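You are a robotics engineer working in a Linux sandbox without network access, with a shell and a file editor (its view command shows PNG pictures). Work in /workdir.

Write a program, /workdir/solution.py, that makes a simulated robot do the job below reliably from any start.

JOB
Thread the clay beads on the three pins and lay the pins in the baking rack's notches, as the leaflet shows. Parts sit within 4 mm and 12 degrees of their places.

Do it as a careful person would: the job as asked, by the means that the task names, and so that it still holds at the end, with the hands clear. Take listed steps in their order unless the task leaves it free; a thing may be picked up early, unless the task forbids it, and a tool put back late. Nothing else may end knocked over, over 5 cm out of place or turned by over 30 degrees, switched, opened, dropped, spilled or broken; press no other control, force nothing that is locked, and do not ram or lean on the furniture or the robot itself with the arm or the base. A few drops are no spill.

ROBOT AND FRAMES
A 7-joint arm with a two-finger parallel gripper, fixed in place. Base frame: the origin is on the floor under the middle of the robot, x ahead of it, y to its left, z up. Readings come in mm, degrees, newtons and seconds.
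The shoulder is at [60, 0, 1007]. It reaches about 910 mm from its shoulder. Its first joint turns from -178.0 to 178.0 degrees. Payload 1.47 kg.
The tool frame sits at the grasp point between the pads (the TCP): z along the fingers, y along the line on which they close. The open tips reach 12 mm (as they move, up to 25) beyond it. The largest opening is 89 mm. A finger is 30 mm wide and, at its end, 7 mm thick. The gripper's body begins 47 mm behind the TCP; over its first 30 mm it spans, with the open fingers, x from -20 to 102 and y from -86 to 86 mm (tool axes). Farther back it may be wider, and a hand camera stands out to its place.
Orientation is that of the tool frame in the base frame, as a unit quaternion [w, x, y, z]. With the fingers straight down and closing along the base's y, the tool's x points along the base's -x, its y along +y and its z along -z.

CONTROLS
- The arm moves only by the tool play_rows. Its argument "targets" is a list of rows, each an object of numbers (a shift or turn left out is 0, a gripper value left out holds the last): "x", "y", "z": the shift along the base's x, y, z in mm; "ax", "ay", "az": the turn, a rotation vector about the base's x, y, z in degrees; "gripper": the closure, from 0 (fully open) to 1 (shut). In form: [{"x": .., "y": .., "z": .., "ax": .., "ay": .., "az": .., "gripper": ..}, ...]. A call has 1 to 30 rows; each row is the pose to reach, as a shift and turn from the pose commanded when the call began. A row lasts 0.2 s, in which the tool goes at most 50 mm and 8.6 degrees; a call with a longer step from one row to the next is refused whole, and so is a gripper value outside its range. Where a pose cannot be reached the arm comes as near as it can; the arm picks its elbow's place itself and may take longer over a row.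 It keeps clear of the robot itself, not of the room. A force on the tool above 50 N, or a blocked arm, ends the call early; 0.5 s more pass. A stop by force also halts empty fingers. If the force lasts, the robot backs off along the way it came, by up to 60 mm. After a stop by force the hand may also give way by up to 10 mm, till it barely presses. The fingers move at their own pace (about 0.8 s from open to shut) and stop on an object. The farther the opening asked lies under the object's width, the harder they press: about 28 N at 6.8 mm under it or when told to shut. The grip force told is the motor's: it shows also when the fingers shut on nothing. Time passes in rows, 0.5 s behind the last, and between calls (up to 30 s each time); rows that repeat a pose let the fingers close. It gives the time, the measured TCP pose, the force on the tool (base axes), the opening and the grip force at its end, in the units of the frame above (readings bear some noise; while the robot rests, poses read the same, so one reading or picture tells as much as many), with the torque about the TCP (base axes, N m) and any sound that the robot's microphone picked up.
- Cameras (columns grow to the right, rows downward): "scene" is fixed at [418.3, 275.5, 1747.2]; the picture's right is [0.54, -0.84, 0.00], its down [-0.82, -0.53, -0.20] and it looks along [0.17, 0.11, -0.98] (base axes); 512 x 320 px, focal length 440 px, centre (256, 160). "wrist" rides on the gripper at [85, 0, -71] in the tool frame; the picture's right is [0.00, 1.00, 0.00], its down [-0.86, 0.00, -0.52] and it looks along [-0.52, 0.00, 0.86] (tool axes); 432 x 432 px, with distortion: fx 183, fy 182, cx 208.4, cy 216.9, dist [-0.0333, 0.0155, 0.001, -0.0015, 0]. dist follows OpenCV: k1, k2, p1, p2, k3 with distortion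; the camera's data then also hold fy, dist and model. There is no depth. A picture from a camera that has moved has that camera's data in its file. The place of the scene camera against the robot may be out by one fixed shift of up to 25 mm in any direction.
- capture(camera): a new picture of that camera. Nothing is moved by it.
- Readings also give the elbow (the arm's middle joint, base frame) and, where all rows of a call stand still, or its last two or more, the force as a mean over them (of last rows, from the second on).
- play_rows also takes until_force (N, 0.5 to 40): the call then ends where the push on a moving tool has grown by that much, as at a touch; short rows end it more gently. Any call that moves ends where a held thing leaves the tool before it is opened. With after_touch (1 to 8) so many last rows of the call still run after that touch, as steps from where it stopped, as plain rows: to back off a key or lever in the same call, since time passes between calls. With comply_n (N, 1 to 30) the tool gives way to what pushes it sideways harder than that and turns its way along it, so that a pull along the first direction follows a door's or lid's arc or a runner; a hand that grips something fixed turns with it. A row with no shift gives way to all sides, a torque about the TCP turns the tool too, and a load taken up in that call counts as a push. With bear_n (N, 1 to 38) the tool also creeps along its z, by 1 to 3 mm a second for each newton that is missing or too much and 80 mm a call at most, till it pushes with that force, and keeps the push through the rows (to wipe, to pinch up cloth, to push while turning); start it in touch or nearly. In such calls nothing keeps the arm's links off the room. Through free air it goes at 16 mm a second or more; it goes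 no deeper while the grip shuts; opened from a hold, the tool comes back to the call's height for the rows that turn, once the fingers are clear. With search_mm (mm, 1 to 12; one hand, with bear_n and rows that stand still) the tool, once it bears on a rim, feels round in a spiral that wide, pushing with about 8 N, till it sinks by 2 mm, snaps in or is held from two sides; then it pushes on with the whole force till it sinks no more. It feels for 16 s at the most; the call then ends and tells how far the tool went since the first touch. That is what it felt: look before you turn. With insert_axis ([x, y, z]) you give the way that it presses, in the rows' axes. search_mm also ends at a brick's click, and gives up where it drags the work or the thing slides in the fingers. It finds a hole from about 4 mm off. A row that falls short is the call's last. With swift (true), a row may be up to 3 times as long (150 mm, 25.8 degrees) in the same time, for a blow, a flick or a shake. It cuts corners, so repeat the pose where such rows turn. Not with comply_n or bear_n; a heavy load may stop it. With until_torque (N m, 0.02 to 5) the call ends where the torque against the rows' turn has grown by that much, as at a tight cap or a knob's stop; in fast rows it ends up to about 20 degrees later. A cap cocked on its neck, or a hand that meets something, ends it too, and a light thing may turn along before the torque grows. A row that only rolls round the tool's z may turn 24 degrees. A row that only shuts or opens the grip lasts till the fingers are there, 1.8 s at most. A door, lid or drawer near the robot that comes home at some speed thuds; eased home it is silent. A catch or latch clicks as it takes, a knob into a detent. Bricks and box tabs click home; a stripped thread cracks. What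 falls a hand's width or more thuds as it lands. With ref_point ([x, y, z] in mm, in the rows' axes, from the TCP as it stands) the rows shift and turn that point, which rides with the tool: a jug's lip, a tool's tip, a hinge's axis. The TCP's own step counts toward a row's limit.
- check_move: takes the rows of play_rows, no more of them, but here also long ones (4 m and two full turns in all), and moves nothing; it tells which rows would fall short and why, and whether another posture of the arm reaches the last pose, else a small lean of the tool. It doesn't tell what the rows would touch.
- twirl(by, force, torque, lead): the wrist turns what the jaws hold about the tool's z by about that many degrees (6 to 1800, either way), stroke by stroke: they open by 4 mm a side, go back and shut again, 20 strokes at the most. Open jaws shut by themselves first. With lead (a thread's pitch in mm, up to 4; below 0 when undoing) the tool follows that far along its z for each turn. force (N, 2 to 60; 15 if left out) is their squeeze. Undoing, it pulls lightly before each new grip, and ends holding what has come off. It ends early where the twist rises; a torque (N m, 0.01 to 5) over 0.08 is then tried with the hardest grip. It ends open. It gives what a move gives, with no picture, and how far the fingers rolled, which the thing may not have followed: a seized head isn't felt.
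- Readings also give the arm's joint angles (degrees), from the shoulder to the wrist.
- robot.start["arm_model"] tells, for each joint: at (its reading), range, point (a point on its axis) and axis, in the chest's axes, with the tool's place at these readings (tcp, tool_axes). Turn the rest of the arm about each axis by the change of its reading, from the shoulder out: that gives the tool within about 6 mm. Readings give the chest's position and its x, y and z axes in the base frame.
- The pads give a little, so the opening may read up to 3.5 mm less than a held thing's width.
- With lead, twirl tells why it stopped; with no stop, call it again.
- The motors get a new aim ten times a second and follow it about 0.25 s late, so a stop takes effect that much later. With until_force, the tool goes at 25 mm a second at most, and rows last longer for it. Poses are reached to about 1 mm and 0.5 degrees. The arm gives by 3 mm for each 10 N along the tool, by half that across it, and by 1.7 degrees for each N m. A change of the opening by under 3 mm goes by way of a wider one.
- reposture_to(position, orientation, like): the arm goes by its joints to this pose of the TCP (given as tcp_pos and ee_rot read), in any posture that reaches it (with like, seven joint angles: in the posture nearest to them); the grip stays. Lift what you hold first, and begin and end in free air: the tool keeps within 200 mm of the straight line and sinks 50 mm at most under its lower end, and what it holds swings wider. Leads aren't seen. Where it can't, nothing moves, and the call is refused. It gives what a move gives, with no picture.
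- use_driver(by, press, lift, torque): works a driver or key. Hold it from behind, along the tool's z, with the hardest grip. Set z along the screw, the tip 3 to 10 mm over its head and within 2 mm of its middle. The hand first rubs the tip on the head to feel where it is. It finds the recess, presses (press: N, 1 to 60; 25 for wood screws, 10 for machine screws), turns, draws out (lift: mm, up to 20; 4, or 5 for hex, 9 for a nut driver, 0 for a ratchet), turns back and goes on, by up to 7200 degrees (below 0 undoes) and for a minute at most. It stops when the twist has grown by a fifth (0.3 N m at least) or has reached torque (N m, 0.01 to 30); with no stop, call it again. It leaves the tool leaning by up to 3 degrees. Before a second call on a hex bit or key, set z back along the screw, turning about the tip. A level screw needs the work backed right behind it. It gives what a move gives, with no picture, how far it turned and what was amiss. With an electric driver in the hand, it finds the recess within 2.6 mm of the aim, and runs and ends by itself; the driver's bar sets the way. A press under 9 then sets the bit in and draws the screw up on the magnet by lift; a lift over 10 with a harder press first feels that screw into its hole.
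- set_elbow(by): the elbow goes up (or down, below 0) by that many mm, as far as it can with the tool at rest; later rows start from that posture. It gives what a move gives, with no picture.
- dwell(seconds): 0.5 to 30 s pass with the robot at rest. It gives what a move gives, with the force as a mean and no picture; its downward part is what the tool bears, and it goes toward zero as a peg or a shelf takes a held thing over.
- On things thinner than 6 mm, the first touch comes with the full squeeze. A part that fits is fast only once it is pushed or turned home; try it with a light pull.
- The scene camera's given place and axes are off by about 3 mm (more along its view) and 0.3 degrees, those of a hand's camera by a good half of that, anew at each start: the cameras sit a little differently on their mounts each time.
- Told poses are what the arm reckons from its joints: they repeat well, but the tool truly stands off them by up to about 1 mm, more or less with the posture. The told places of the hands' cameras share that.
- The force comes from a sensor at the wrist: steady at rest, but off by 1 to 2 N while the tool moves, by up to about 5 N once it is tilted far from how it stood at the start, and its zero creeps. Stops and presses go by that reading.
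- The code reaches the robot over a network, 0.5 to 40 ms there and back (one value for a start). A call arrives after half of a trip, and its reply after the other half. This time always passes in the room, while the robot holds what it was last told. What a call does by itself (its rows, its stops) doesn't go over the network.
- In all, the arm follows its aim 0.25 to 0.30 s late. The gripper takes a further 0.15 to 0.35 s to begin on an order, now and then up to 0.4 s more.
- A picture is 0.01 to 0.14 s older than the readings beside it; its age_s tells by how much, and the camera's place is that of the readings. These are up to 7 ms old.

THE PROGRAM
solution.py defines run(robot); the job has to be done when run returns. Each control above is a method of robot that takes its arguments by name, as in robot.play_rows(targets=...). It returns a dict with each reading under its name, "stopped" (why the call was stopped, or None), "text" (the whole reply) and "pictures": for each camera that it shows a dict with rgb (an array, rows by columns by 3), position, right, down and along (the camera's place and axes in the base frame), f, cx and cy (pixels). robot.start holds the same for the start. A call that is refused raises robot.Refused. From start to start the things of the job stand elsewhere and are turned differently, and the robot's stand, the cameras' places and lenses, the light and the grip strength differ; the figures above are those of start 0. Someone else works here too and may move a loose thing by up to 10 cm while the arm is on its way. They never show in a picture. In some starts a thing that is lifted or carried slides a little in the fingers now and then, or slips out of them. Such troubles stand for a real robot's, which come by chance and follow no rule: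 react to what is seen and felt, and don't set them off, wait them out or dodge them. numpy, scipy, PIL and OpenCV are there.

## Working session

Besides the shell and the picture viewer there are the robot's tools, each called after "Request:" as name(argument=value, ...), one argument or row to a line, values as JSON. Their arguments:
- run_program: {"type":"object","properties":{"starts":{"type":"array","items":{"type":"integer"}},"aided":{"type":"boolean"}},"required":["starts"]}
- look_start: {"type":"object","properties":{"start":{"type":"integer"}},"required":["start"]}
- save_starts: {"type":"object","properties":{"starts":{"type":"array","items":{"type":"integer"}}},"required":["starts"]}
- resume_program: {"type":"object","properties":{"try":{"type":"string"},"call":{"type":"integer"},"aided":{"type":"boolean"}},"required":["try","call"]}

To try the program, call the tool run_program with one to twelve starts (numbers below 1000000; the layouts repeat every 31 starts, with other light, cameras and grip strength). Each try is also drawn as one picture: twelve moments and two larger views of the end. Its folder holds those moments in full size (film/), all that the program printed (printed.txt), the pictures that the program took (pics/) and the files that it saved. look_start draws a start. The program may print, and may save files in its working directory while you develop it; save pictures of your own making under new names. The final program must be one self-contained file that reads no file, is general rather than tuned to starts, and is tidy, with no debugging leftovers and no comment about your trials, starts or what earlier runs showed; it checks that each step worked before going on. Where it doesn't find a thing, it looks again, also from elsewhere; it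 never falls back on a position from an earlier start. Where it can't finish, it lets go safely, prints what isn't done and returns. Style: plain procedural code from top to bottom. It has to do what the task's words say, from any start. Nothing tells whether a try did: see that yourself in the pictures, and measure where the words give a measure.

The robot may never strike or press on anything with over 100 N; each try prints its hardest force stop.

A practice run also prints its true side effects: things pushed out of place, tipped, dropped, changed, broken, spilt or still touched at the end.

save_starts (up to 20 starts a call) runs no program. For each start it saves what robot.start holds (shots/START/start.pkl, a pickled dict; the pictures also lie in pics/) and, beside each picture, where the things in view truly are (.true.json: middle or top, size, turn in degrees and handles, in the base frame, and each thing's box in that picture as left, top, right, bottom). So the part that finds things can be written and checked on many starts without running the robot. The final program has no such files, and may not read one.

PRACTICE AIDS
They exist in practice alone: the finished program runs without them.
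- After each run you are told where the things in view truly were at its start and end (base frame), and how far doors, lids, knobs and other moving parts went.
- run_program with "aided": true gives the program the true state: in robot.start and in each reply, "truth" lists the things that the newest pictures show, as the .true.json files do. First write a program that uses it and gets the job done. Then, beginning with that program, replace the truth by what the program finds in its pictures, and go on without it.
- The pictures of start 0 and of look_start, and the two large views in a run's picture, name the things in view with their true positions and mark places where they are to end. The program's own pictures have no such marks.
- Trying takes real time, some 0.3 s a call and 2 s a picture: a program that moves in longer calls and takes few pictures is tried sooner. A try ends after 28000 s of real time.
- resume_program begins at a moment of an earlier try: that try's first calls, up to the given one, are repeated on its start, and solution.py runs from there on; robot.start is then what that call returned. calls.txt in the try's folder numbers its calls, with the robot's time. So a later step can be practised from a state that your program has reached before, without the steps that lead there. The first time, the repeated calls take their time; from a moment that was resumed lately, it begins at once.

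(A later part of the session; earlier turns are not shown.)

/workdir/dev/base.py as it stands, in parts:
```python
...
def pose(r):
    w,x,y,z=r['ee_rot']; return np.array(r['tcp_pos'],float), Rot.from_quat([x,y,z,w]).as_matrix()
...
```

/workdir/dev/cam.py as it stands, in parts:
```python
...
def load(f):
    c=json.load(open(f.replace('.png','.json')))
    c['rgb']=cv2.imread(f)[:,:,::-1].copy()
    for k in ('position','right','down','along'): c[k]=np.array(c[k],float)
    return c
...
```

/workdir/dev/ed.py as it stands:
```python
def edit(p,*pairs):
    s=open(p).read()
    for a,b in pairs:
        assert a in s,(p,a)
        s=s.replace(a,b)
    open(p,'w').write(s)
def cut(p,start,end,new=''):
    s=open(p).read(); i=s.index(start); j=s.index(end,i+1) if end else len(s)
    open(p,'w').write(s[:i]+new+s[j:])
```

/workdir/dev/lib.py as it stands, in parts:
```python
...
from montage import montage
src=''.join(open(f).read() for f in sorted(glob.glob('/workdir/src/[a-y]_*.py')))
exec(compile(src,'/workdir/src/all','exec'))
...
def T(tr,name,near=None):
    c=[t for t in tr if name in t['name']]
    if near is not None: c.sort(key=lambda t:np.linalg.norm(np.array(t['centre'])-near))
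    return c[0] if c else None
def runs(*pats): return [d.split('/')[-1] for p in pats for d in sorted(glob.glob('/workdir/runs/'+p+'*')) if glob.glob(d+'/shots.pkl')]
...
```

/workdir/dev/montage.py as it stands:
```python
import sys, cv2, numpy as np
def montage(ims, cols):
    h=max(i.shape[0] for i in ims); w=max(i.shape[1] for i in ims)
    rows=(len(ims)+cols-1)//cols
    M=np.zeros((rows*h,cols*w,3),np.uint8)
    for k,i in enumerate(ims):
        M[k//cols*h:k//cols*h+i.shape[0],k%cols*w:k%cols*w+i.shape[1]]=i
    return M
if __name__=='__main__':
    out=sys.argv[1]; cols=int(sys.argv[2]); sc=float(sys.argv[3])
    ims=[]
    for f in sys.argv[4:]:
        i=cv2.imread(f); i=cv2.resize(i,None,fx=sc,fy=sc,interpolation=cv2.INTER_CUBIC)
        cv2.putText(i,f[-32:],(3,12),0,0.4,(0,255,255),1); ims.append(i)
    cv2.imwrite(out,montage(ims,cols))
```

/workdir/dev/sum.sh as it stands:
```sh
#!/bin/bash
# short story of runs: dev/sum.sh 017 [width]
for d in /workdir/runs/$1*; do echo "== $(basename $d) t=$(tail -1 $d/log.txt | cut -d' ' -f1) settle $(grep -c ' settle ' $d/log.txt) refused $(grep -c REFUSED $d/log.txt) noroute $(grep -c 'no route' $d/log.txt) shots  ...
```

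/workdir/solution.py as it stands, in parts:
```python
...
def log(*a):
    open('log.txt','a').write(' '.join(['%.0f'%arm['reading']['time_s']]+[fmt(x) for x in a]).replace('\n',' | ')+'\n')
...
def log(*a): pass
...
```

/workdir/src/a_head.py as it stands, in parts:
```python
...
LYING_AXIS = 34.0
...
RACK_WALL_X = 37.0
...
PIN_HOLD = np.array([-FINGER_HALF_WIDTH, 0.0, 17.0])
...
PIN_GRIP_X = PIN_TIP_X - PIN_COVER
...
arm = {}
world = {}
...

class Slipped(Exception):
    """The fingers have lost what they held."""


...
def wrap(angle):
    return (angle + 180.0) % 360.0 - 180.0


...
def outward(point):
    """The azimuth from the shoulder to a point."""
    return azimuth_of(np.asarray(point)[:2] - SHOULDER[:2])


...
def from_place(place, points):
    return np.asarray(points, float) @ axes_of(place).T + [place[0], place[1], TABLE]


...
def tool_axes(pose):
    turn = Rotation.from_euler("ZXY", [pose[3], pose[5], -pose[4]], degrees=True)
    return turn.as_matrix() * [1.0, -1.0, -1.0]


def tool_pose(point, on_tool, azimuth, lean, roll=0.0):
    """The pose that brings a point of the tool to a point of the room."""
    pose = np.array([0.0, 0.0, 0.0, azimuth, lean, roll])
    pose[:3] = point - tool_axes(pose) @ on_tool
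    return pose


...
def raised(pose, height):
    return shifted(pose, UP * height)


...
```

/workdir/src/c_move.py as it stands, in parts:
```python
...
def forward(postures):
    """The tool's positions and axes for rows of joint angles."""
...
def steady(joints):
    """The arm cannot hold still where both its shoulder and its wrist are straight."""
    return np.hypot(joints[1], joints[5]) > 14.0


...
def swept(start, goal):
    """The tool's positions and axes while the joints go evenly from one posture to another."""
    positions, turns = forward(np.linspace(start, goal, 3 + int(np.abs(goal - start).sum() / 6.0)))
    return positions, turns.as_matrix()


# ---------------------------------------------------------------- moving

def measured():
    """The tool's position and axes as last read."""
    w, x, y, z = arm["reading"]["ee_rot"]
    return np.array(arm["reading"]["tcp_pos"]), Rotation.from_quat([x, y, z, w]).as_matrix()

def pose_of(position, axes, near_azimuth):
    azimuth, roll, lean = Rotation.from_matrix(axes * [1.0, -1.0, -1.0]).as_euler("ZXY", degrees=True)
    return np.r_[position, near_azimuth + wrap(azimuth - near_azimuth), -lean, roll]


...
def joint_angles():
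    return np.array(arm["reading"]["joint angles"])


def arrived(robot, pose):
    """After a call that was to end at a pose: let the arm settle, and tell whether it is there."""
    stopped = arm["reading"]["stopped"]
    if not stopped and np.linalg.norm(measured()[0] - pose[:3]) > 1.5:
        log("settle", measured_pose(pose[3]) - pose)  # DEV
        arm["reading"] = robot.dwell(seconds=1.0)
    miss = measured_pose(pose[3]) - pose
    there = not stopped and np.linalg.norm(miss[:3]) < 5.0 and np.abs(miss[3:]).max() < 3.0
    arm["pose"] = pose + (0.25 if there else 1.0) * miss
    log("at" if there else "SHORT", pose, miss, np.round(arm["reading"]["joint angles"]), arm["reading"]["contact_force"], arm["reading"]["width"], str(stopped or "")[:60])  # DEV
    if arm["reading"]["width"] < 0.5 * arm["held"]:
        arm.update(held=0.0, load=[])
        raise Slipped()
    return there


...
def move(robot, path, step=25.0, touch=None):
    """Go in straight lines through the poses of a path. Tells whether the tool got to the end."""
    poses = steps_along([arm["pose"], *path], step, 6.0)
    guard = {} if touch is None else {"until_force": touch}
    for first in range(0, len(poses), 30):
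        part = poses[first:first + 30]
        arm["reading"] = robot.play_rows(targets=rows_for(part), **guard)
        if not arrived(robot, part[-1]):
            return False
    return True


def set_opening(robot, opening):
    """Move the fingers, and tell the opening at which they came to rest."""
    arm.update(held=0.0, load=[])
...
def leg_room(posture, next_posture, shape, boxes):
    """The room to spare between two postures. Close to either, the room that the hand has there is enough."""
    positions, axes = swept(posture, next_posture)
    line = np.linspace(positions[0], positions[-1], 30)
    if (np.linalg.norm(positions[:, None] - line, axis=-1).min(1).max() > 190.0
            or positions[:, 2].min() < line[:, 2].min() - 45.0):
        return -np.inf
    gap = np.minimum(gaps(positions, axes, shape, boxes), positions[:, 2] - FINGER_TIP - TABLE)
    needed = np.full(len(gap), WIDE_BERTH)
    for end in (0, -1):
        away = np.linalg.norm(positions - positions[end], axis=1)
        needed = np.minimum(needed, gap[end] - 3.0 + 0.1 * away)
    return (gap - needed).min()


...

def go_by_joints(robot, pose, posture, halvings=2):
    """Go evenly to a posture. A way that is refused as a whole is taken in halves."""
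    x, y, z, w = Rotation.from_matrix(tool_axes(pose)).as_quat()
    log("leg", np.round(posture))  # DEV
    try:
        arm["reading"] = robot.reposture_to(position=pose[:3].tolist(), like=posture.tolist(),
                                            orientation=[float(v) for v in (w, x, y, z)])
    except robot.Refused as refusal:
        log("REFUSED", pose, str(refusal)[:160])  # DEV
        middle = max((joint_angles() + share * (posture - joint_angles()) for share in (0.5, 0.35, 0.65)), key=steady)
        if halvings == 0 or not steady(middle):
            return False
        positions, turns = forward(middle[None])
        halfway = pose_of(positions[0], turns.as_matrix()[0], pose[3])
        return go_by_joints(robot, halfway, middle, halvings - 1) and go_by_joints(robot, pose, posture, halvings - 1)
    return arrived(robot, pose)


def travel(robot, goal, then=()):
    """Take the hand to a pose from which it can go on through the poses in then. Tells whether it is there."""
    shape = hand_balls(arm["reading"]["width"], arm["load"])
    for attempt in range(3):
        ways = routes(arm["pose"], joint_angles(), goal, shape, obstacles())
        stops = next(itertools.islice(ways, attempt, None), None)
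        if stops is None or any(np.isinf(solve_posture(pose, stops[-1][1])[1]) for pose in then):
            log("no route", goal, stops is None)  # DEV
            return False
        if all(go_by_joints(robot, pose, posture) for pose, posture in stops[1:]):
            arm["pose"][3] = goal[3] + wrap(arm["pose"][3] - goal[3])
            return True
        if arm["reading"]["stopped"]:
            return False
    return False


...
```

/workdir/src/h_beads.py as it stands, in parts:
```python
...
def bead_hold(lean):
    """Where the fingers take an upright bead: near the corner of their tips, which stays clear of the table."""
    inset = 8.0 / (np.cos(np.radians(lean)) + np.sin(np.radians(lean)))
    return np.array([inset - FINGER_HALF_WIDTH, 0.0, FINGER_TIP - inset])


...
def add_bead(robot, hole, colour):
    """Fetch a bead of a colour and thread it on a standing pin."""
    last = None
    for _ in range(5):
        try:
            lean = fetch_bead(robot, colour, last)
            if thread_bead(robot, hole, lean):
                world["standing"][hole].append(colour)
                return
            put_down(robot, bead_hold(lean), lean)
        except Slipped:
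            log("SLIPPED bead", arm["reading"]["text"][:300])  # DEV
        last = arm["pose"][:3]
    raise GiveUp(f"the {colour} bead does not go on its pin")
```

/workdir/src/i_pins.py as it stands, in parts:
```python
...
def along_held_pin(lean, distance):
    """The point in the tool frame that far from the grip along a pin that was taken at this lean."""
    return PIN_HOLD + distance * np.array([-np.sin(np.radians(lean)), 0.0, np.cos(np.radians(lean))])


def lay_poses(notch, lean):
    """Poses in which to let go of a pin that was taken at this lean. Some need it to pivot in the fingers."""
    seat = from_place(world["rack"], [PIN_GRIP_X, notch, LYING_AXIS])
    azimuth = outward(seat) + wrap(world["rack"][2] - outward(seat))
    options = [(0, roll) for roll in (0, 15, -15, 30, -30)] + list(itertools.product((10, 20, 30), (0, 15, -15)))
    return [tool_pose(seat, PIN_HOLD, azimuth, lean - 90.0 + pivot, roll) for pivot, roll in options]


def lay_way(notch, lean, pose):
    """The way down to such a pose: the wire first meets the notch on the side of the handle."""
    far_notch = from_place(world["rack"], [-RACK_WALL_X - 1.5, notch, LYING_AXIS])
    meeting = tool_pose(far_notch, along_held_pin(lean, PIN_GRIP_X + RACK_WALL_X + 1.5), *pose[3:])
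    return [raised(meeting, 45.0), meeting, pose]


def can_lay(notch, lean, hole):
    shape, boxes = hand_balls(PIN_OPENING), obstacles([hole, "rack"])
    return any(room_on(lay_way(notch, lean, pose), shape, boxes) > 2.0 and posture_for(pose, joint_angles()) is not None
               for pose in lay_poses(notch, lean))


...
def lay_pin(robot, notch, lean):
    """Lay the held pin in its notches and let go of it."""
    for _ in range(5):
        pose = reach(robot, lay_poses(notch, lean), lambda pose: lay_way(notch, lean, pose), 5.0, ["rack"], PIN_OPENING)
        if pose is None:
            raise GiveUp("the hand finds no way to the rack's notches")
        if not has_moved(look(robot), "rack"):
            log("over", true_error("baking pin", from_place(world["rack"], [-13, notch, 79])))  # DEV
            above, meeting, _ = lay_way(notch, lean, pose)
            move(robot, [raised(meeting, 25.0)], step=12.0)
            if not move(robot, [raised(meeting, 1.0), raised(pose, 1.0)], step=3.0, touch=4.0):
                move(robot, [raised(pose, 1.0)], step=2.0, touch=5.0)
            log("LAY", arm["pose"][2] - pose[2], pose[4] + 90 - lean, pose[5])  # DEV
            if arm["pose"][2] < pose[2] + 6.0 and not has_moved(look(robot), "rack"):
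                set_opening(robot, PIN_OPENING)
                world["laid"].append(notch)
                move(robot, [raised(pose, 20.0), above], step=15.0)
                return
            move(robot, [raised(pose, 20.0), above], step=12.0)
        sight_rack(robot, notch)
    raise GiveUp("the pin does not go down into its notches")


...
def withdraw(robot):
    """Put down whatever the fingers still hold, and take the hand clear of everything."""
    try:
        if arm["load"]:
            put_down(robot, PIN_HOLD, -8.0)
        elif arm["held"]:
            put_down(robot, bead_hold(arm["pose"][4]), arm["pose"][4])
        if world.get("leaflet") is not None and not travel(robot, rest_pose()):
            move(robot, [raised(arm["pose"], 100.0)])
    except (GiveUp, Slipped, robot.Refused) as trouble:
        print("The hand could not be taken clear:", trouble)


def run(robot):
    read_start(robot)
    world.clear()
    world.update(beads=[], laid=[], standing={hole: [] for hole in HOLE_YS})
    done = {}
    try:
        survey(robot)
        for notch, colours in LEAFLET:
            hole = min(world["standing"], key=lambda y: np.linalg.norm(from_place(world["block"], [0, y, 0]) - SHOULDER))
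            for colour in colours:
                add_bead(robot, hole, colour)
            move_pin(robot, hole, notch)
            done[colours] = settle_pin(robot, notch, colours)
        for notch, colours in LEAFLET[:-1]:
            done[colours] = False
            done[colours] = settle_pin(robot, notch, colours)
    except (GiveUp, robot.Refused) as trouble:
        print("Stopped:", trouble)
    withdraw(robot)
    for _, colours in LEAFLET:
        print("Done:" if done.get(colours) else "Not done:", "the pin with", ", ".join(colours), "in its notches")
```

```bash
cd /workdir && cat > dev/t4.py <<'E'
exec(open('/workdir/dev/lib.py').read())
import re
for r in runs('018','019','020','021'):
    S=pickle.load(open('/workdir/runs/%s/shots.pkl'%r,'rb')); out=[]; k=0; prev=None
    for i,s in enumerate(S):
        p,A=s['tcp']
        if s['label'].startswith('sight_pin<thread') and 18<s['width']<23:
            t=T(s['truth'],'clay bead',p)
            if t is None: continue
            lean=np.degrees(np.arccos(-A[2,2])); d=(np.array(t['centre'])-p)@A-bead_hold(lean)
            if np.linalg.norm(d)>2.6 and np.linalg.norm(d)<30 and (prev is None or i-prev>1): out.append('b%d %s t%d'%(i,np.round(d[[0,2]]).astype(int).tolist(),t['tilt'])); prev=i
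        if s['label'].startswith('lay_pin') and 2<s['width']<6 and not S[i-1]['label'].startswith('lay_pin'):
            t=T(s['truth'],'baking pin',p)
            if t is None: continue
            d=(np.array(t['centre'])-p)@A-PIN_HOLD
            if np.linalg.norm(d)<90: out.append('P %.0f/%.0f'%(np.linalg.norm(d)-55,np.degrees(np.arctan2(-d[0],d[2]))))
    print(r,'; '.join(out))
E
python3 dev/t4.py
```

```text
018_start1 
018_start10 P 1/75; P 0/74; P -0/75
018_start2 
018_start3 P 0/76; P 0/76; P -0/75
018_start4 
018_start5 
018_start6 b12 [2, -3] t1
018_start7 
018_start8 
018_start9 P -0/75; P 1/70; P 0/75
019_start15 P -0/75; b32 [-1, -2] t4; P -1/75; P -1/76
019_start16 P 0/76; P -0/76; P -0/75
019_start2 P 0/74; P -1/74; P 0/75
019_start20 P -1/76; P -1/76; P -1/75
019_start22 P -13/88; P -9/109; P -8/109; P -8/109; P -8/109
019_start24 P 0/76; P 0/75; P 1/75
019_start26 P -0/77; P 1/76; P 0/76
019_start4 b12 [-2, -2] t0; P -0/76; P -1/76; b46 [-2, -2] t0; b52 [-1, -1] t0; P 0/76
020_start1 P -1/75; P -0/76; P -1/72
020_start11 P 0/76; P -0/75; P -1/75
020_start13 P 0/74; P -0/75; P 1/74
020_start14 P -0/74; P -0/74; P -0/74
020_start17 b9 [1, -4] t0; b11 [2, -6] t0; b13 [2, -6] t0; b15 [3, -6] t0; b17 [2, -6] t0; b19 [2, -6] t0; P -0/72; P 0/75; P -1/76
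020_start18 P 0/75; P 0/75; P 1/75
020_start19 P -1/74; P -1/75; P -2/75
020_start21 b7 [-1, -2] t4; P -1/74; P -1/73; P -1/74
020_start5 P 0/76; b33 [-1, -3] t0; b35 [-2, -4] t2; P -1/76; P -1/75
020_start6 P -0/75; P -1/75; P -0/76; P -0/75
020_start7 b12 [-2, -2] t4; P -1/75; b29 [1, -3] t2; P -0/74; P -1/74; b49 [-2, -2] t2; P -0/73
020_start8 b12 [-1, -3] t2; P 1/76; P 1/77; P 1/73
021_start22 P 0/74; P 1/97; P 1/97; P 1/98; P 1/95
021_start23 b9 [0, -3] t3; P 2/75; P 0/75; P 0/75
021_start25 P -0/76; P -0/74
021_start27 P 0/76; P 0/75; P -0/75
021_start28 P -1/75; P -1/75; P 0/75
021_start30 P 0/74; P -0/74; P 0/74
021_start31 P 1/76; P 0/75; P 0/75
021_start33 P -2/75; P -2/75; P -2/80; P -2/80; P -2/81; P -2/74; P -2/73; P -3/73; P -3/75
021_start34 P -1/76; P 0/75; P -1/75
021_start35 P 0/76; P 0/76; P 0/75
021_start36 P 0/75; P 1/75; P -0/74
021_start37 P -0/74; b26 [0, -3] t3; P -0/72; P -0/72
```

```bash
cd /workdir
python3 - <<'E'
exec(open('/workdir/dev/ed.py').read())
p='src/c_move.py'
edit(p,('''    return positions, turns.as_matrix()

''','''    return positions, turns.as_matrix()


def stray(positions):
    """How far a way leaves the straight line between its ends."""
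    line = np.linspace(positions[0], positions[-1], 30)
    return np.linalg.norm(positions[:, None] - line, axis=-1).min(1).max()

'''),
('''    line = np.linspace(positions[0], positions[-1], 30)
    if (np.linalg.norm(positions[:, None] - line, axis=-1).min(1).max() > 190.0
            or positions[:, 2].min() < line[:, 2].min() - 45.0):
        return -np.inf
''','''    if stray(positions) > 190.0 or positions[:, 2].min() < positions[[0, -1], 2].min() - 45.0:
        return -np.inf
'''),
('''            return True
        if arm["reading"]["stopped"]:
            return False
    return False
''','''            return True
    return False
'''))
cut(p,'def go_by_joints','def travel','''def reposture(robot, pose, posture):
    """Ask the arm to go by its joints. Tells whether it took the order."""
    x, y, z, w = Rotation.from_matrix(tool_axes(pose)).as_quat()
    log("leg", np.round(posture))  # DEV
    try:
        arm["reading"] = robot.reposture_to(position=pose[:3].tolist(), like=posture.tolist(),
                                            orientation=[float(v) for v in (w, x, y, z)])
    except robot.Refused as refusal:
        log("REFUSED", pose, str(refusal)[:160])  # DEV
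        return False
    return True


def go_by_joints(robot, pose, posture, halvings=3):
    """Go evenly to a posture. A way is taken in halves if it is refused, or so bent that the arm might pick another."""
    start = joint_angles()
    if stray(swept(start, posture)[0]) < 60.0 and reposture(robot, pose, posture):
        there = arrived(robot, pose)
        if arm["reading"]["stopped"]:
            log("BUMPED")  # DEV
            move(robot, [raised(arm["pose"], 80.0)], step=10.0)
        return there
    middle = max((start + share * (posture - start) for share in (0.5, 0.4, 0.6, 0.3, 0.7, 0.2, 0.8)), key=steady)
    if halvings == 0 or not steady(middle):
        return False
    positions, turns = forward(middle[None])
    halfway = pose_of(positions[0], turns.as_matrix()[0], pose[3])
    return go_by_joints(robot, halfway, middle, halvings - 1) and go_by_joints(robot, pose, posture, halvings - 1)


''')
edit('src/a_head.py',('''class Slipped(Exception):''','''class Slipped(GiveUp):'''))
edit(p,('raise Slipped()','raise Slipped("the fingers have lost what they held")'))
q='src/i_pins.py'
cut(q,'def lay_poses','def can_lay','''def lay_poses(notch, lean):
    """Poses in which to let go of a pin that was taken at this lean. Some need it to pivot in the fingers."""
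    poses = []
    for pivot, roll in [(0, roll) for roll in (0, 15, -15, 30, -30)] + list(itertools.product((10, 20, 30), (0, 15, -15))):
        last_lean = lean - 90.0 + pivot
        seat = from_place(world["rack"], [PIN_GRIP_X + 0.15 * max(last_lean, 0.0), notch, LYING_AXIS])
        azimuth = outward(seat) + wrap(world["rack"][2] - outward(seat))
        poses.append(tool_pose(seat, PIN_HOLD, azimuth, last_lean, roll))
    return poses


def lay_way(notch, lean, pose):
    """The way down to such a pose: the wire first meets the handle's notch, and the fingers go round the other wall."""
    far_notch = from_place(world["rack"], [-RACK_WALL_X - 1.5, notch, LYING_AXIS])
    meeting = tool_pose(far_notch, along_held_pin(lean, PIN_GRIP_X + RACK_WALL_X + 1.5), *pose[3:])
    return [raised(meeting, 45.0), meeting, raised(pose, min(14.0, meeting[2] - pose[2])), pose]


''')
edit(q,('''            above, meeting, _ = lay_way(notch, lean, pose)
            move(robot, [raised(meeting, 25.0)], step=12.0)
            if not move(robot, [raised(meeting, 1.0), raised(pose, 1.0)], step=3.0, touch=4.0):
''','''            above, *down = lay_way(notch, lean, pose)
            move(robot, [raised(above, -20.0)], step=12.0)
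            if not move(robot, [raised(stop, 1.0) for stop in down], step=3.0, touch=4.0):
'''),('except (GiveUp, Slipped, robot.Refused)','except (GiveUp, robot.Refused)'))
E
sed -i 's/JUDGE|MOVED/JUDGE|BUMPED|MOVED/' dev/sum.sh; dev/mk.sh; grep -n "refusal" solution.py
```

```text
451:    except robot.Refused as refusal:
452:        log("REFUSED", pose, str(refusal)[:160])  # DEV
```

Request:
run_program(
  starts=[22,25,53,56],
  aided=true,
)

```text
start 22: the program ran to its end; ended at 552 s after 400 calls; force stops 0; side effects: none; picture: runs/028_start22/film.png
truly, at the start (base frame, mm): steel baking rack middle [599.0, -37.0, 763.0], turned 90.0 degrees; baking pin middle [572.0, 65.0, 818.0], turned -90.0 degrees; red clay bead middle [444.0, -96.0, 750.0], turned 115.0 degrees; white clay bead middle [622.0, -381.0, 750.0], turned 70.0 degrees; red clay bead middle [545.0, 126.0, 750.0], turned -131.0 degrees; baking pin middle [622.0, 65.0, 818.0], turned -90.0 degrees; blue clay bead middle [730.0, -342.0, 750.0], turned 133.0 degrees; yellow clay bead middle [634.0, -226.0, 750.0], turned -11.0 degrees; green clay bead middle [631.0, -331.0, 750.0], turned -146.0 degrees; baking pin middle [672.0, 65.0, 818.0], turned -90.0 degrees; orange clay bead middle [540.0, -215.0, 750.0], turned -145.0 degrees; purple clay bead middle [673.0, -224.0, 750.0], turned -91.0 degrees; white clay bead middle [638.0, -268.0, 750.0], turned 117.0 degrees; drilled pin block middle [622.0, 65.0, 754.0], turned -90.0 degrees
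truly, at the end (base frame, mm): steel baking rack middle [599.0, -38.0, 763.0], turned 90.0 degrees; baking pin middle [549.0, -49.0, 774.0], turned 0.0 degrees; red clay bead middle [649.0, -14.0, 773.0], turned 180.0 degrees; white clay bead middle [649.0, -34.0, 773.0], turned 180.0 degrees; red clay bead middle [649.0, -58.0, 773.0], turned 0.0 degrees; baking pin middle [598.0, -49.0, 774.0], turned 0.0 degrees; blue clay bead middle [598.0, -58.0, 773.0], turned -180.0 degrees; yellow clay bead middle [598.0, -34.0, 773.0], turned 0.0 degrees; green clay bead middle [599.0, -14.0, 773.0], turned 0.0 degrees; baking pin middle [649.0, -49.0, 774.0], turned 0.0 degrees; orange clay bead middle [549.0, -58.0, 773.0], turned -180.0 degrees; purple clay bead middle [548.0, -34.0, 773.0], turned 0.0 degrees; white clay bead middle [549.0, -14.0, 773.0], turned -180.0 degrees; drilled pin block middle [622.0, 65.0, 754.0], turned -90.0 degrees; bead leaflet middle [864.0, -35.0, 873.0], turned -90.0 degrees
Done: the pin with orange, purple, white in its notches
Done: the pin with blue, yellow, green in its notches
Done: the pin with red, white, red in its notches

start 25: the program ran to its end; ended at 561 s after 417 calls; force stops 0; side effects: none; picture: runs/028_start25/film.png
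truly, at the start (base frame, mm): steel baking rack middle [624.0, -226.0, 763.0], turned -84.0 degrees; baking pin middle [477.0, -84.0, 818.0], turned -67.0 degrees; red clay bead middle [641.0, -47.0, 750.0], turned 42.0 degrees; white clay bead middle [474.0, -237.0, 750.0], turned 59.0 degrees; red clay bead middle [737.0, -8.0, 750.0], turned 68.0 degrees; baking pin middle [523.0, -65.0, 818.0], turned -67.0 degrees; blue clay bead middle [662.0, -480.0, 750.0], turned -154.0 degrees; yellow clay bead middle [577.0, -359.0, 750.0], turned 155.0 degrees; green clay bead middle [623.0, -319.0, 750.0], turned -174.0 degrees; baking pin middle [569.0, -45.0, 818.0], turned -67.0 degrees; orange clay bead middle [489.0, -367.0, 750.0], turned -147.0 degrees; purple clay bead middle [418.0, -407.0, 750.0], turned -105.0 degrees; white clay bead middle [654.0, -93.0, 750.0], turned 46.0 degrees; drilled pin block middle [523.0, -65.0, 754.0], turned -67.0 degrees
truly, at the end (base frame, mm): steel baking rack middle [624.0, -226.0, 763.0], turned -84.0 degrees; baking pin middle [672.0, -208.0, 774.0], turned -173.0 degrees; red clay bead middle [572.0, -211.0, 773.0], turned 6.0 degrees; white clay bead middle [574.0, -235.0, 773.0], turned 6.0 degrees; red clay bead middle [576.0, -255.0, 773.0], turned 6.0 degrees; baking pin middle [622.0, -215.0, 774.0], turned -174.0 degrees; blue clay bead middle [621.0, -206.0, 773.0], turned -174.0 degrees; yellow clay bead middle [624.0, -229.0, 773.0], turned 6.0 degrees; green clay bead middle [626.0, -249.0, 773.0], turned 6.0 degrees; baking pin middle [573.0, -220.0, 774.0], turned -174.0 degrees; orange clay bead middle [671.0, -199.0, 773.0], turned -173.0 degrees; purple clay bead middle [674.0, -224.0, 773.0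], turned -173.0 degrees; white clay bead middle [676.0, -244.0, 773.0], turned 6.0 degrees; drilled pin block middle [523.0, -65.0, 754.0], turned -67.0 degrees; bead leaflet middle [880.0, -202.0, 873.0], turned -91.0 degrees; medium red clay log middle [625.0, 158.0, 760.0], turned 40.0 degrees
Done: the pin with orange, purple, white in its notches
Done: the pin with blue, yellow, green in its notches
Done: the pin with red, white, red in its notches

start 53: the program ran to its end; ended at 554 s after 402 calls; force stops 0; side effects: none; picture: runs/028_start53/film.png
truly, at the start (base frame, mm): steel baking rack middle [599.0, -37.0, 763.0], turned 90.0 degrees; baking pin middle [572.0, 65.0, 818.0], turned -90.0 degrees; red clay bead middle [444.0, -96.0, 750.0], turned 115.0 degrees; white clay bead middle [622.0, -381.0, 750.0], turned 70.0 degrees; red clay bead middle [545.0, 126.0, 750.0], turned -131.0 degrees; baking pin middle [622.0, 65.0, 818.0], turned -90.0 degrees; blue clay bead middle [730.0, -342.0, 750.0], turned 133.0 degrees; yellow clay bead middle [634.0, -226.0, 750.0], turned -11.0 degrees; green clay bead middle [631.0, -331.0, 750.0], turned -146.0 degrees; baking pin middle [672.0, 65.0, 818.0], turned -90.0 degrees; orange clay bead middle [540.0, -215.0, 750.0], turned -145.0 degrees; purple clay bead middle [673.0, -224.0, 750.0], turned -91.0 degrees; white clay bead middle [638.0, -268.0, 750.0], turned 117.0 degrees; drilled pin block middle [622.0, 65.0, 754.0], turned -90.0 degrees
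truly, at the end (base frame, mm): steel baking rack middle [599.0, -37.0, 763.0], turned 90.0 degrees; baking pin middle [549.0, -48.0, 774.0], turned 0.0 degrees; red clay bead middle [649.0, -12.0, 773.0], turned 180.0 degrees; white clay bead middle [649.0, -32.0, 773.0], turned 180.0 degrees; red clay bead middle [648.0, -57.0, 773.0], turned 0.0 degrees; baking pin middle [598.0, -48.0, 774.0], turned 0.0 degrees; blue clay bead middle [598.0, -57.0, 773.0], turned 180.0 degrees; yellow clay bead middle [599.0, -33.0, 773.0], turned 0.0 degrees; green clay bead middle [599.0, -13.0, 773.0], turned 0.0 degrees; baking pin middle [648.0, -48.0, 774.0], turned 0.0 degrees; orange clay bead middle [549.0, -57.0, 773.0], turned -180.0 degrees; purple clay bead middle [549.0, -34.0, 773.0], turned -180.0 degrees; white clay bead middle [549.0, -14.0, 773.0], turned -180.0 degrees; drilled pin block middle [622.0, 65.0, 754.0], turned -90.0 degrees; bead leaflet middle [864.0, -35.0, 873.0], turned -90.0 degrees
Done: the pin with orange, purple, white in its notches
Done: the pin with blue, yellow, green in its notches
Done: the pin with red, white, red in its notches

start 56: the program ran to its end; ended at 549 s after 425 calls; force stops 0; side effects: none; picture: runs/028_start56/film.png
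truly, at the start (base frame, mm): steel baking rack middle [624.0, -226.0, 763.0], turned -84.0 degrees; baking pin middle [477.0, -84.0, 818.0], turned -67.0 degrees; red clay bead middle [641.0, -47.0, 750.0], turned 42.0 degrees; white clay bead middle [474.0, -237.0, 750.0], turned 59.0 degrees; red clay bead middle [737.0, -8.0, 750.0], turned 68.0 degrees; baking pin middle [523.0, -65.0, 818.0], turned -67.0 degrees; blue clay bead middle [662.0, -480.0, 750.0], turned -154.0 degrees; yellow clay bead middle [577.0, -359.0, 750.0], turned 155.0 degrees; green clay bead middle [623.0, -319.0, 750.0], turned -174.0 degrees; baking pin middle [569.0, -45.0, 818.0], turned -67.0 degrees; orange clay bead middle [489.0, -367.0, 750.0], turned -147.0 degrees; purple clay bead middle [418.0, -407.0, 750.0], turned -105.0 degrees; white clay bead middle [654.0, -93.0, 750.0], turned 46.0 degrees; drilled pin block middle [523.0, -65.0, 754.0], turned -67.0 degrees; medium red clay log middle [625.0, 158.0, 760.0], turned 40.0 degrees; dark green clay log middle [541.0, 209.0, 760.0], turned -110.0 degrees
truly, at the end (base frame, mm): steel baking rack middle [623.0, -225.0, 763.0], turned -84.0 degrees; baking pin middle [671.0, -207.0, 774.0], turned -174.0 degrees; red clay bead middle [576.0, -254.0, 773.0], turned 6.0 degrees; white clay bead middle [675.0, -243.0, 773.0], turned 7.0 degrees; red clay bead middle [571.0, -210.0, 773.0], turned 6.0 degrees; baking pin middle [621.0, -213.0, 774.0], turned -174.0 degrees; blue clay bead middle [621.0, -204.0, 773.0], turned -174.0 degrees; yellow clay bead middle [623.0, -228.0, 773.0], turned 6.0 degrees; green clay bead middle [625.0, -248.0, 773.0], turned 6.0 degrees; baking pin middle [572.0, -219.0, 774.0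], turned -174.0 degrees; orange clay bead middle [670.0, -198.0, 773.0], turned -174.0 degrees; purple clay bead middle [673.0, -223.0, 773.0], turned -173.0 degrees; white clay bead middle [574.0, -234.0, 773.0], turned -174.0 degrees; drilled pin block middle [523.0, -65.0, 754.0], turned -67.0 degrees; bead leaflet middle [880.0, -202.0, 873.0], turned -91.0 degrees; medium red clay log middle [625.0, 158.0, 760.0], turned 40.0 degrees
Done: the pin with orange, purple, white in its notches
Done: the pin with blue, yellow, green in its notches
Done: the pin with red, white, red in its notches
```

```bash
cd /workdir && dev/sum.sh 028; grep -h " LAY " runs/028_start{22,53}/log.txt
```

```text
== 028_start22 t=552 settle 5 refused 4 noroute 2 shots 70 slides 3
552 JUDGE OK 2.24
== 028_start25 t=561 settle 1 refused 12 noroute 2 shots 70 slides 3
561 JUDGE OK 2.48
== 028_start53 t=554 settle 5 refused 4 noroute 2 shots 70 slides 3
554 JUDGE OK 2.50
== 028_start56 t=548 settle 4 refused 14 noroute 21 shots 70 slides 3
548 JUDGE OK 2.48
165 LAY 1.15 30.00 -15.00
337 LAY 1.12 30.00 0.00
505 LAY 1.12 30.00 0.00
161 LAY 1.17 30.00 -15.00
333 LAY 0.85 30.00 0.00
506 LAY 1.07 30.00 0.00
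```

```bash
cd /workdir && cat > dev/final.py <<'E'
"""Build the final solution.py and lint it."""
import ast,glob,re,builtins,sys
text=''.join(open(f).read() for f in sorted(glob.glob('/workdir/src/[a-y]_*.py')))
text=''.join(l for l in text.splitlines(True) if not l.rstrip().endswith('# DEV'))
text=text.replace('except robot.Refused as refusal:','except robot.Refused:')
text=re.sub(r'\n{4,}','\n\n\n',text).rstrip()+'\n'
open(sys.argv[1] if len(sys.argv)>1 else '/workdir/solution.py','w').write(text)
tree=ast.parse(text)
loads=[n.id for n in ast.walk(tree) if isinstance(n,ast.Name) and isinstance(n.ctx,ast.Load)]
top=set()
for n in tree.body:
    if isinstance(n,(ast.FunctionDef,ast.ClassDef)): top.add(n.name)
    elif isinstance(n,ast.Assign): top|={t.id for x in n.targets for t in ast.walk(x) if isinstance(t,ast.Name)}
    elif isinstance(n,(ast.Import,ast.ImportFrom)): top|={a.asname or a.name for a in n.names}
print('unused top:',sorted(t for t in top if t not in loads and t!='run'))
for f in tree.body:
    if isinstance(f,ast.FunctionDef):
        st={n.id for n in ast.walk(f) if isinstance(n,ast.Name) and isinstance(n.ctx,ast.Store)}|{a.arg for n in ast.walk(f) if isinstance(n,ast.arguments) for a in n.args}
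        st|={n.name for n in ast.walk(f) if isinstance(n,(ast.FunctionDef,ast.ExceptHandler)) and n.name and n is not f}
        ld={n.id for n in ast.walk(f) if isinstance(n,ast.Name) and isinstance(n.ctx,ast.Load)}
        if st-ld-{'_'}: print('unused in',f.name,st-ld-{'_'})
        und=ld-st-top-set(dir(builtins))
        if und: print('UNDEFINED in',f.name,und)
        sh=(st&top)
        if sh: print('shadows in',f.name,sh)
print('lines',text.count('\n'),'long:',[i+1 for i,l in enumerate(text.splitlines()) if len(l)>120])
E
python3 dev/final.py; cat src/e_mat.py
```

```text
# ---------------------------------------------------------------- finding the mat, the leaflet, the block and the rack

def rough_mat(views):
    """The place of the dark, bluish mat, or None."""
    points = grid((-100, -1000, TABLE), (1100, 1000, TABLE), 8.0)[:, :, 0]
    votes = np.zeros(points.shape[:2])
    for view in views:
        colours = np.log(sample(cv2.blur(view["rgb"], (3, 3)), project(view, points)))
        colours -= np.nanmedian(colours, axis=(0, 1))
        bluer = colours[..., 2] - colours[..., 0]
        votes += np.where((bluer > 0.1) & (colours[..., 1] < -0.2), 2.0, -1.0 * np.isfinite(bluer))
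    place, score = best_rectangles(np.sign(votes), points, MAT_HALF, 40.0)[0]
    place[2] = outward(place) + wrap(2.0 * (place[2] - outward(place))) / 2.0
    log("rough mat", place, score)  # DEV
    return place if score > 0.5 else None


def fit_outline(views, place, points, darker, spans):
    """Fit an outline whose points have a darker side, within ever smaller spans. Gives its place and contrast."""
    images = [np.log(view["rgb"][..., 0]) for view in views]
    for span in spans:
        offsets = grid((-1, -1, -1), (1, 1, 1), (0.1, 0.1, 0.5)).reshape(-1, 3)
        trials = place + offsets * [span, span, min(span / 10.0, 3.0)]
        bright, dark = (placed(trials, points + way * max(span / 8.0, 2.5) * darker) for way in (-1, 1))
        steps = [sample(image, project(view, bright)) - sample(image, project(view, dark))
                 for view, image in zip(views, images)]
        contrasts = np.nansum(np.clip(steps, -0.1, 0.6), axis=(0, 2)) / len(points)
        place = trials[contrasts.argmax()]
    return place, contrasts.max()


def fit_mat(views, place):
    """The mat's place, from its near edge and its sides."""
    x, y = MAT_HALF
    points = np.vstack([np.linspace((-x, -y, 0), (-x, y, 0), 30), np.linspace((-x, -y, 0), (x, -y, 0), 30),
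                        np.linspace((-x, y, 0), (x / 2.0, y, 0), 30)])
    darker = np.repeat([(1, 0, 0), (0, 1, 0), (0, -1, 0)], 30, axis=0)
    return fit_outline(views, place, points, darker, (50.0, 10.0))[0]


def fit_leaflet(views):
    """The place of the middle of the white leaflet's foot. Unseen, it is given plenty of room."""
    y, rise = LEAFLET_HALF_WIDTH, np.array([np.sin(np.radians(LEAFLET_LEAN)), 0.0, np.cos(np.radians(LEAFLET_LEAN))])
    side = np.outer(np.linspace(5.0, 130.0, 20), rise)
    points = np.vstack([np.linspace((0, -y, 0), (0, y, 0), 30), side + (0, -y, 0), side + (0, y, 0)])
    darker = np.repeat([-rise, (0, -1, 0), (0, 1, 0)], (30, 20, 20), axis=0)
    guess, nearest = (np.r_[from_place(world["mat"], spot)[:2], world["mat"][2]] for spot in ([130, 20, 0], [70, -40, 0]))
    place, contrast = fit_outline(views, guess, points, darker, (100.0, 30.0, 10.0)) if views else (None, 0.0)
    log("leaflet", place, float(contrast))  # DEV
    return place if contrast > 0.15 else nearest


def table_points(height, step):
    """A grid over the part of the table where the job's things may be."""
    corners = from_place(world["mat"], grid((-425, -350, height), (370, 325, height), (795, 675, 1)).reshape(-1, 3))
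    points = grid(corners.min(0), corners.max(0), step)[:, :, 0]
    return points, (np.abs(to_place(world["mat"], points)[..., :2] - [-27.0, -12.0]) < [398.0, 338.0]).all(-1)


def plan_of(views, colour, height, step):
    """A map of a colour at a height over the table, and its points."""
    points, inside = table_points(height, step)
    shares = np.array([np.where(hidden(view, points, room_boxes()[2:3]), np.nan,
                                sample(tinted(view, colour), project(view, points))) for view in views])
    return np.nansum(shares, axis=0) / np.maximum(np.isfinite(shares).sum(0), 1) * inside, points


def fit_block(views, place):
    edges = np.vstack([rim(BLOCK_HALF, BLOCK_TOP, 20.0), rim(BLOCK_HALF, 0.0, 50.0)])
    return fit_edges(views, place, edges, block_boxes, (2.0, 1.2))


def rough_block(views):
    """The place of the wooden block, up to half a turn, or None."""
    plan, points = plan_of(views, "wood", BLOCK_TOP - 6.0, 4.0)
    place, score = best_rectangles(plan, points, BLOCK_HALF, 12.0)[0]
    log("rough block", place, score)  # DEV
    return fit_block(views, place)[0] if score > 0.35 else None


def rack_walls(rack):
    walls = [box(rack, (x - 1.2, -75, 0), (x + 1.2, 75, 45)) for x in (-38.5, 38.5)]
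    return walls + [box(rack, (-82, y - 10, 24), (36, y + 10, 42)) for y in world["laid"]]


def fit_rack(views, place):
    edges = [rim(RACK_HALF, RACK_FLOOR, 22.0), rim(LABEL_HALF, RACK_FLOOR, 15.0, (0.0, LABEL_Y))]
    for x in (-40.0, -37.0, 37.0, 40.0):
        edges += [pieces([(x, a, 46), (x, b, 46)], 18.0) for a, b in ((-75, -57.5), (-42.5, -7.5), (7.5, 42.5), (57.5, 75))]
        edges += [pieces([(x, -75, 46), (x, -75, RACK_FLOOR), (x, 75, RACK_FLOOR), (x, 75, 46)], 50.0)]
    return fit_edges(views, place, np.vstack(edges), rack_walls, (2.0, 1.0))


def rough_rack(views):
    """The place of the rack, which its red label gives away, or None."""
    plan, points = plan_of(views, "red", RACK_FLOOR, 2.5)
    fits = []
    for label, score in best_rectangles(plan, points, LABEL_HALF, 7.0, count=3):
        for yaw in (label[2], label[2] + 180.0) if score > 0.12 else ():
            fits.append(fit_rack(views, np.r_[label[:2] - LABEL_Y * heading(yaw + 90.0)[:2], yaw]))
            log("rough rack", score, *fits[-1])  # DEV
    place, quality = max(fits, key=lambda fit: fit[1], default=(None, 0.0))
    return place if quality > 0.1 else NoneTraceback (most recent call last):
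  File "/workdir/dev/final.py", line 8, in <module>
    tree=ast.parse(text)
    return compile(source, filename, mode, flags,
                   _feature_version=feature_version, optimize=optimize)
  File "<unknown>", line 1307
    last = arm["pose"][:3]
    ^^^^
IndentationError: expected an indented block after 'except' statement on line 1306
```

```bash
cd /workdir && python3 - <<'E'
exec(open('/workdir/dev/ed.py').read())
edit('src/h_beads.py',('''        except Slipped:
''','''        except Slipped:
            print(f"The {colour} bead slipped out of the fingers.")
'''))
edit('src/i_pins.py',('''        except Slipped:
''','''        except Slipped:
            print("The pin slipped out of the fingers.")
'''))
edit('src/c_move.py',('''            log("BUMPED")  # DEV
''','''            log("BUMPED")  # DEV
            print("The hand met something on its way.")
'''))
E
python3 dev/final.py
```

```text
unused top: ['PIN_LENGTH']
shadows in best_rectangles {'reach'}
shadows in edge_score {'run'}
UNDEFINED in laid_beads {'offsets'}
lines 1526 long: [28, 803, 843, 1023, 1147, 1172, 1339, 1447, 1514]
```

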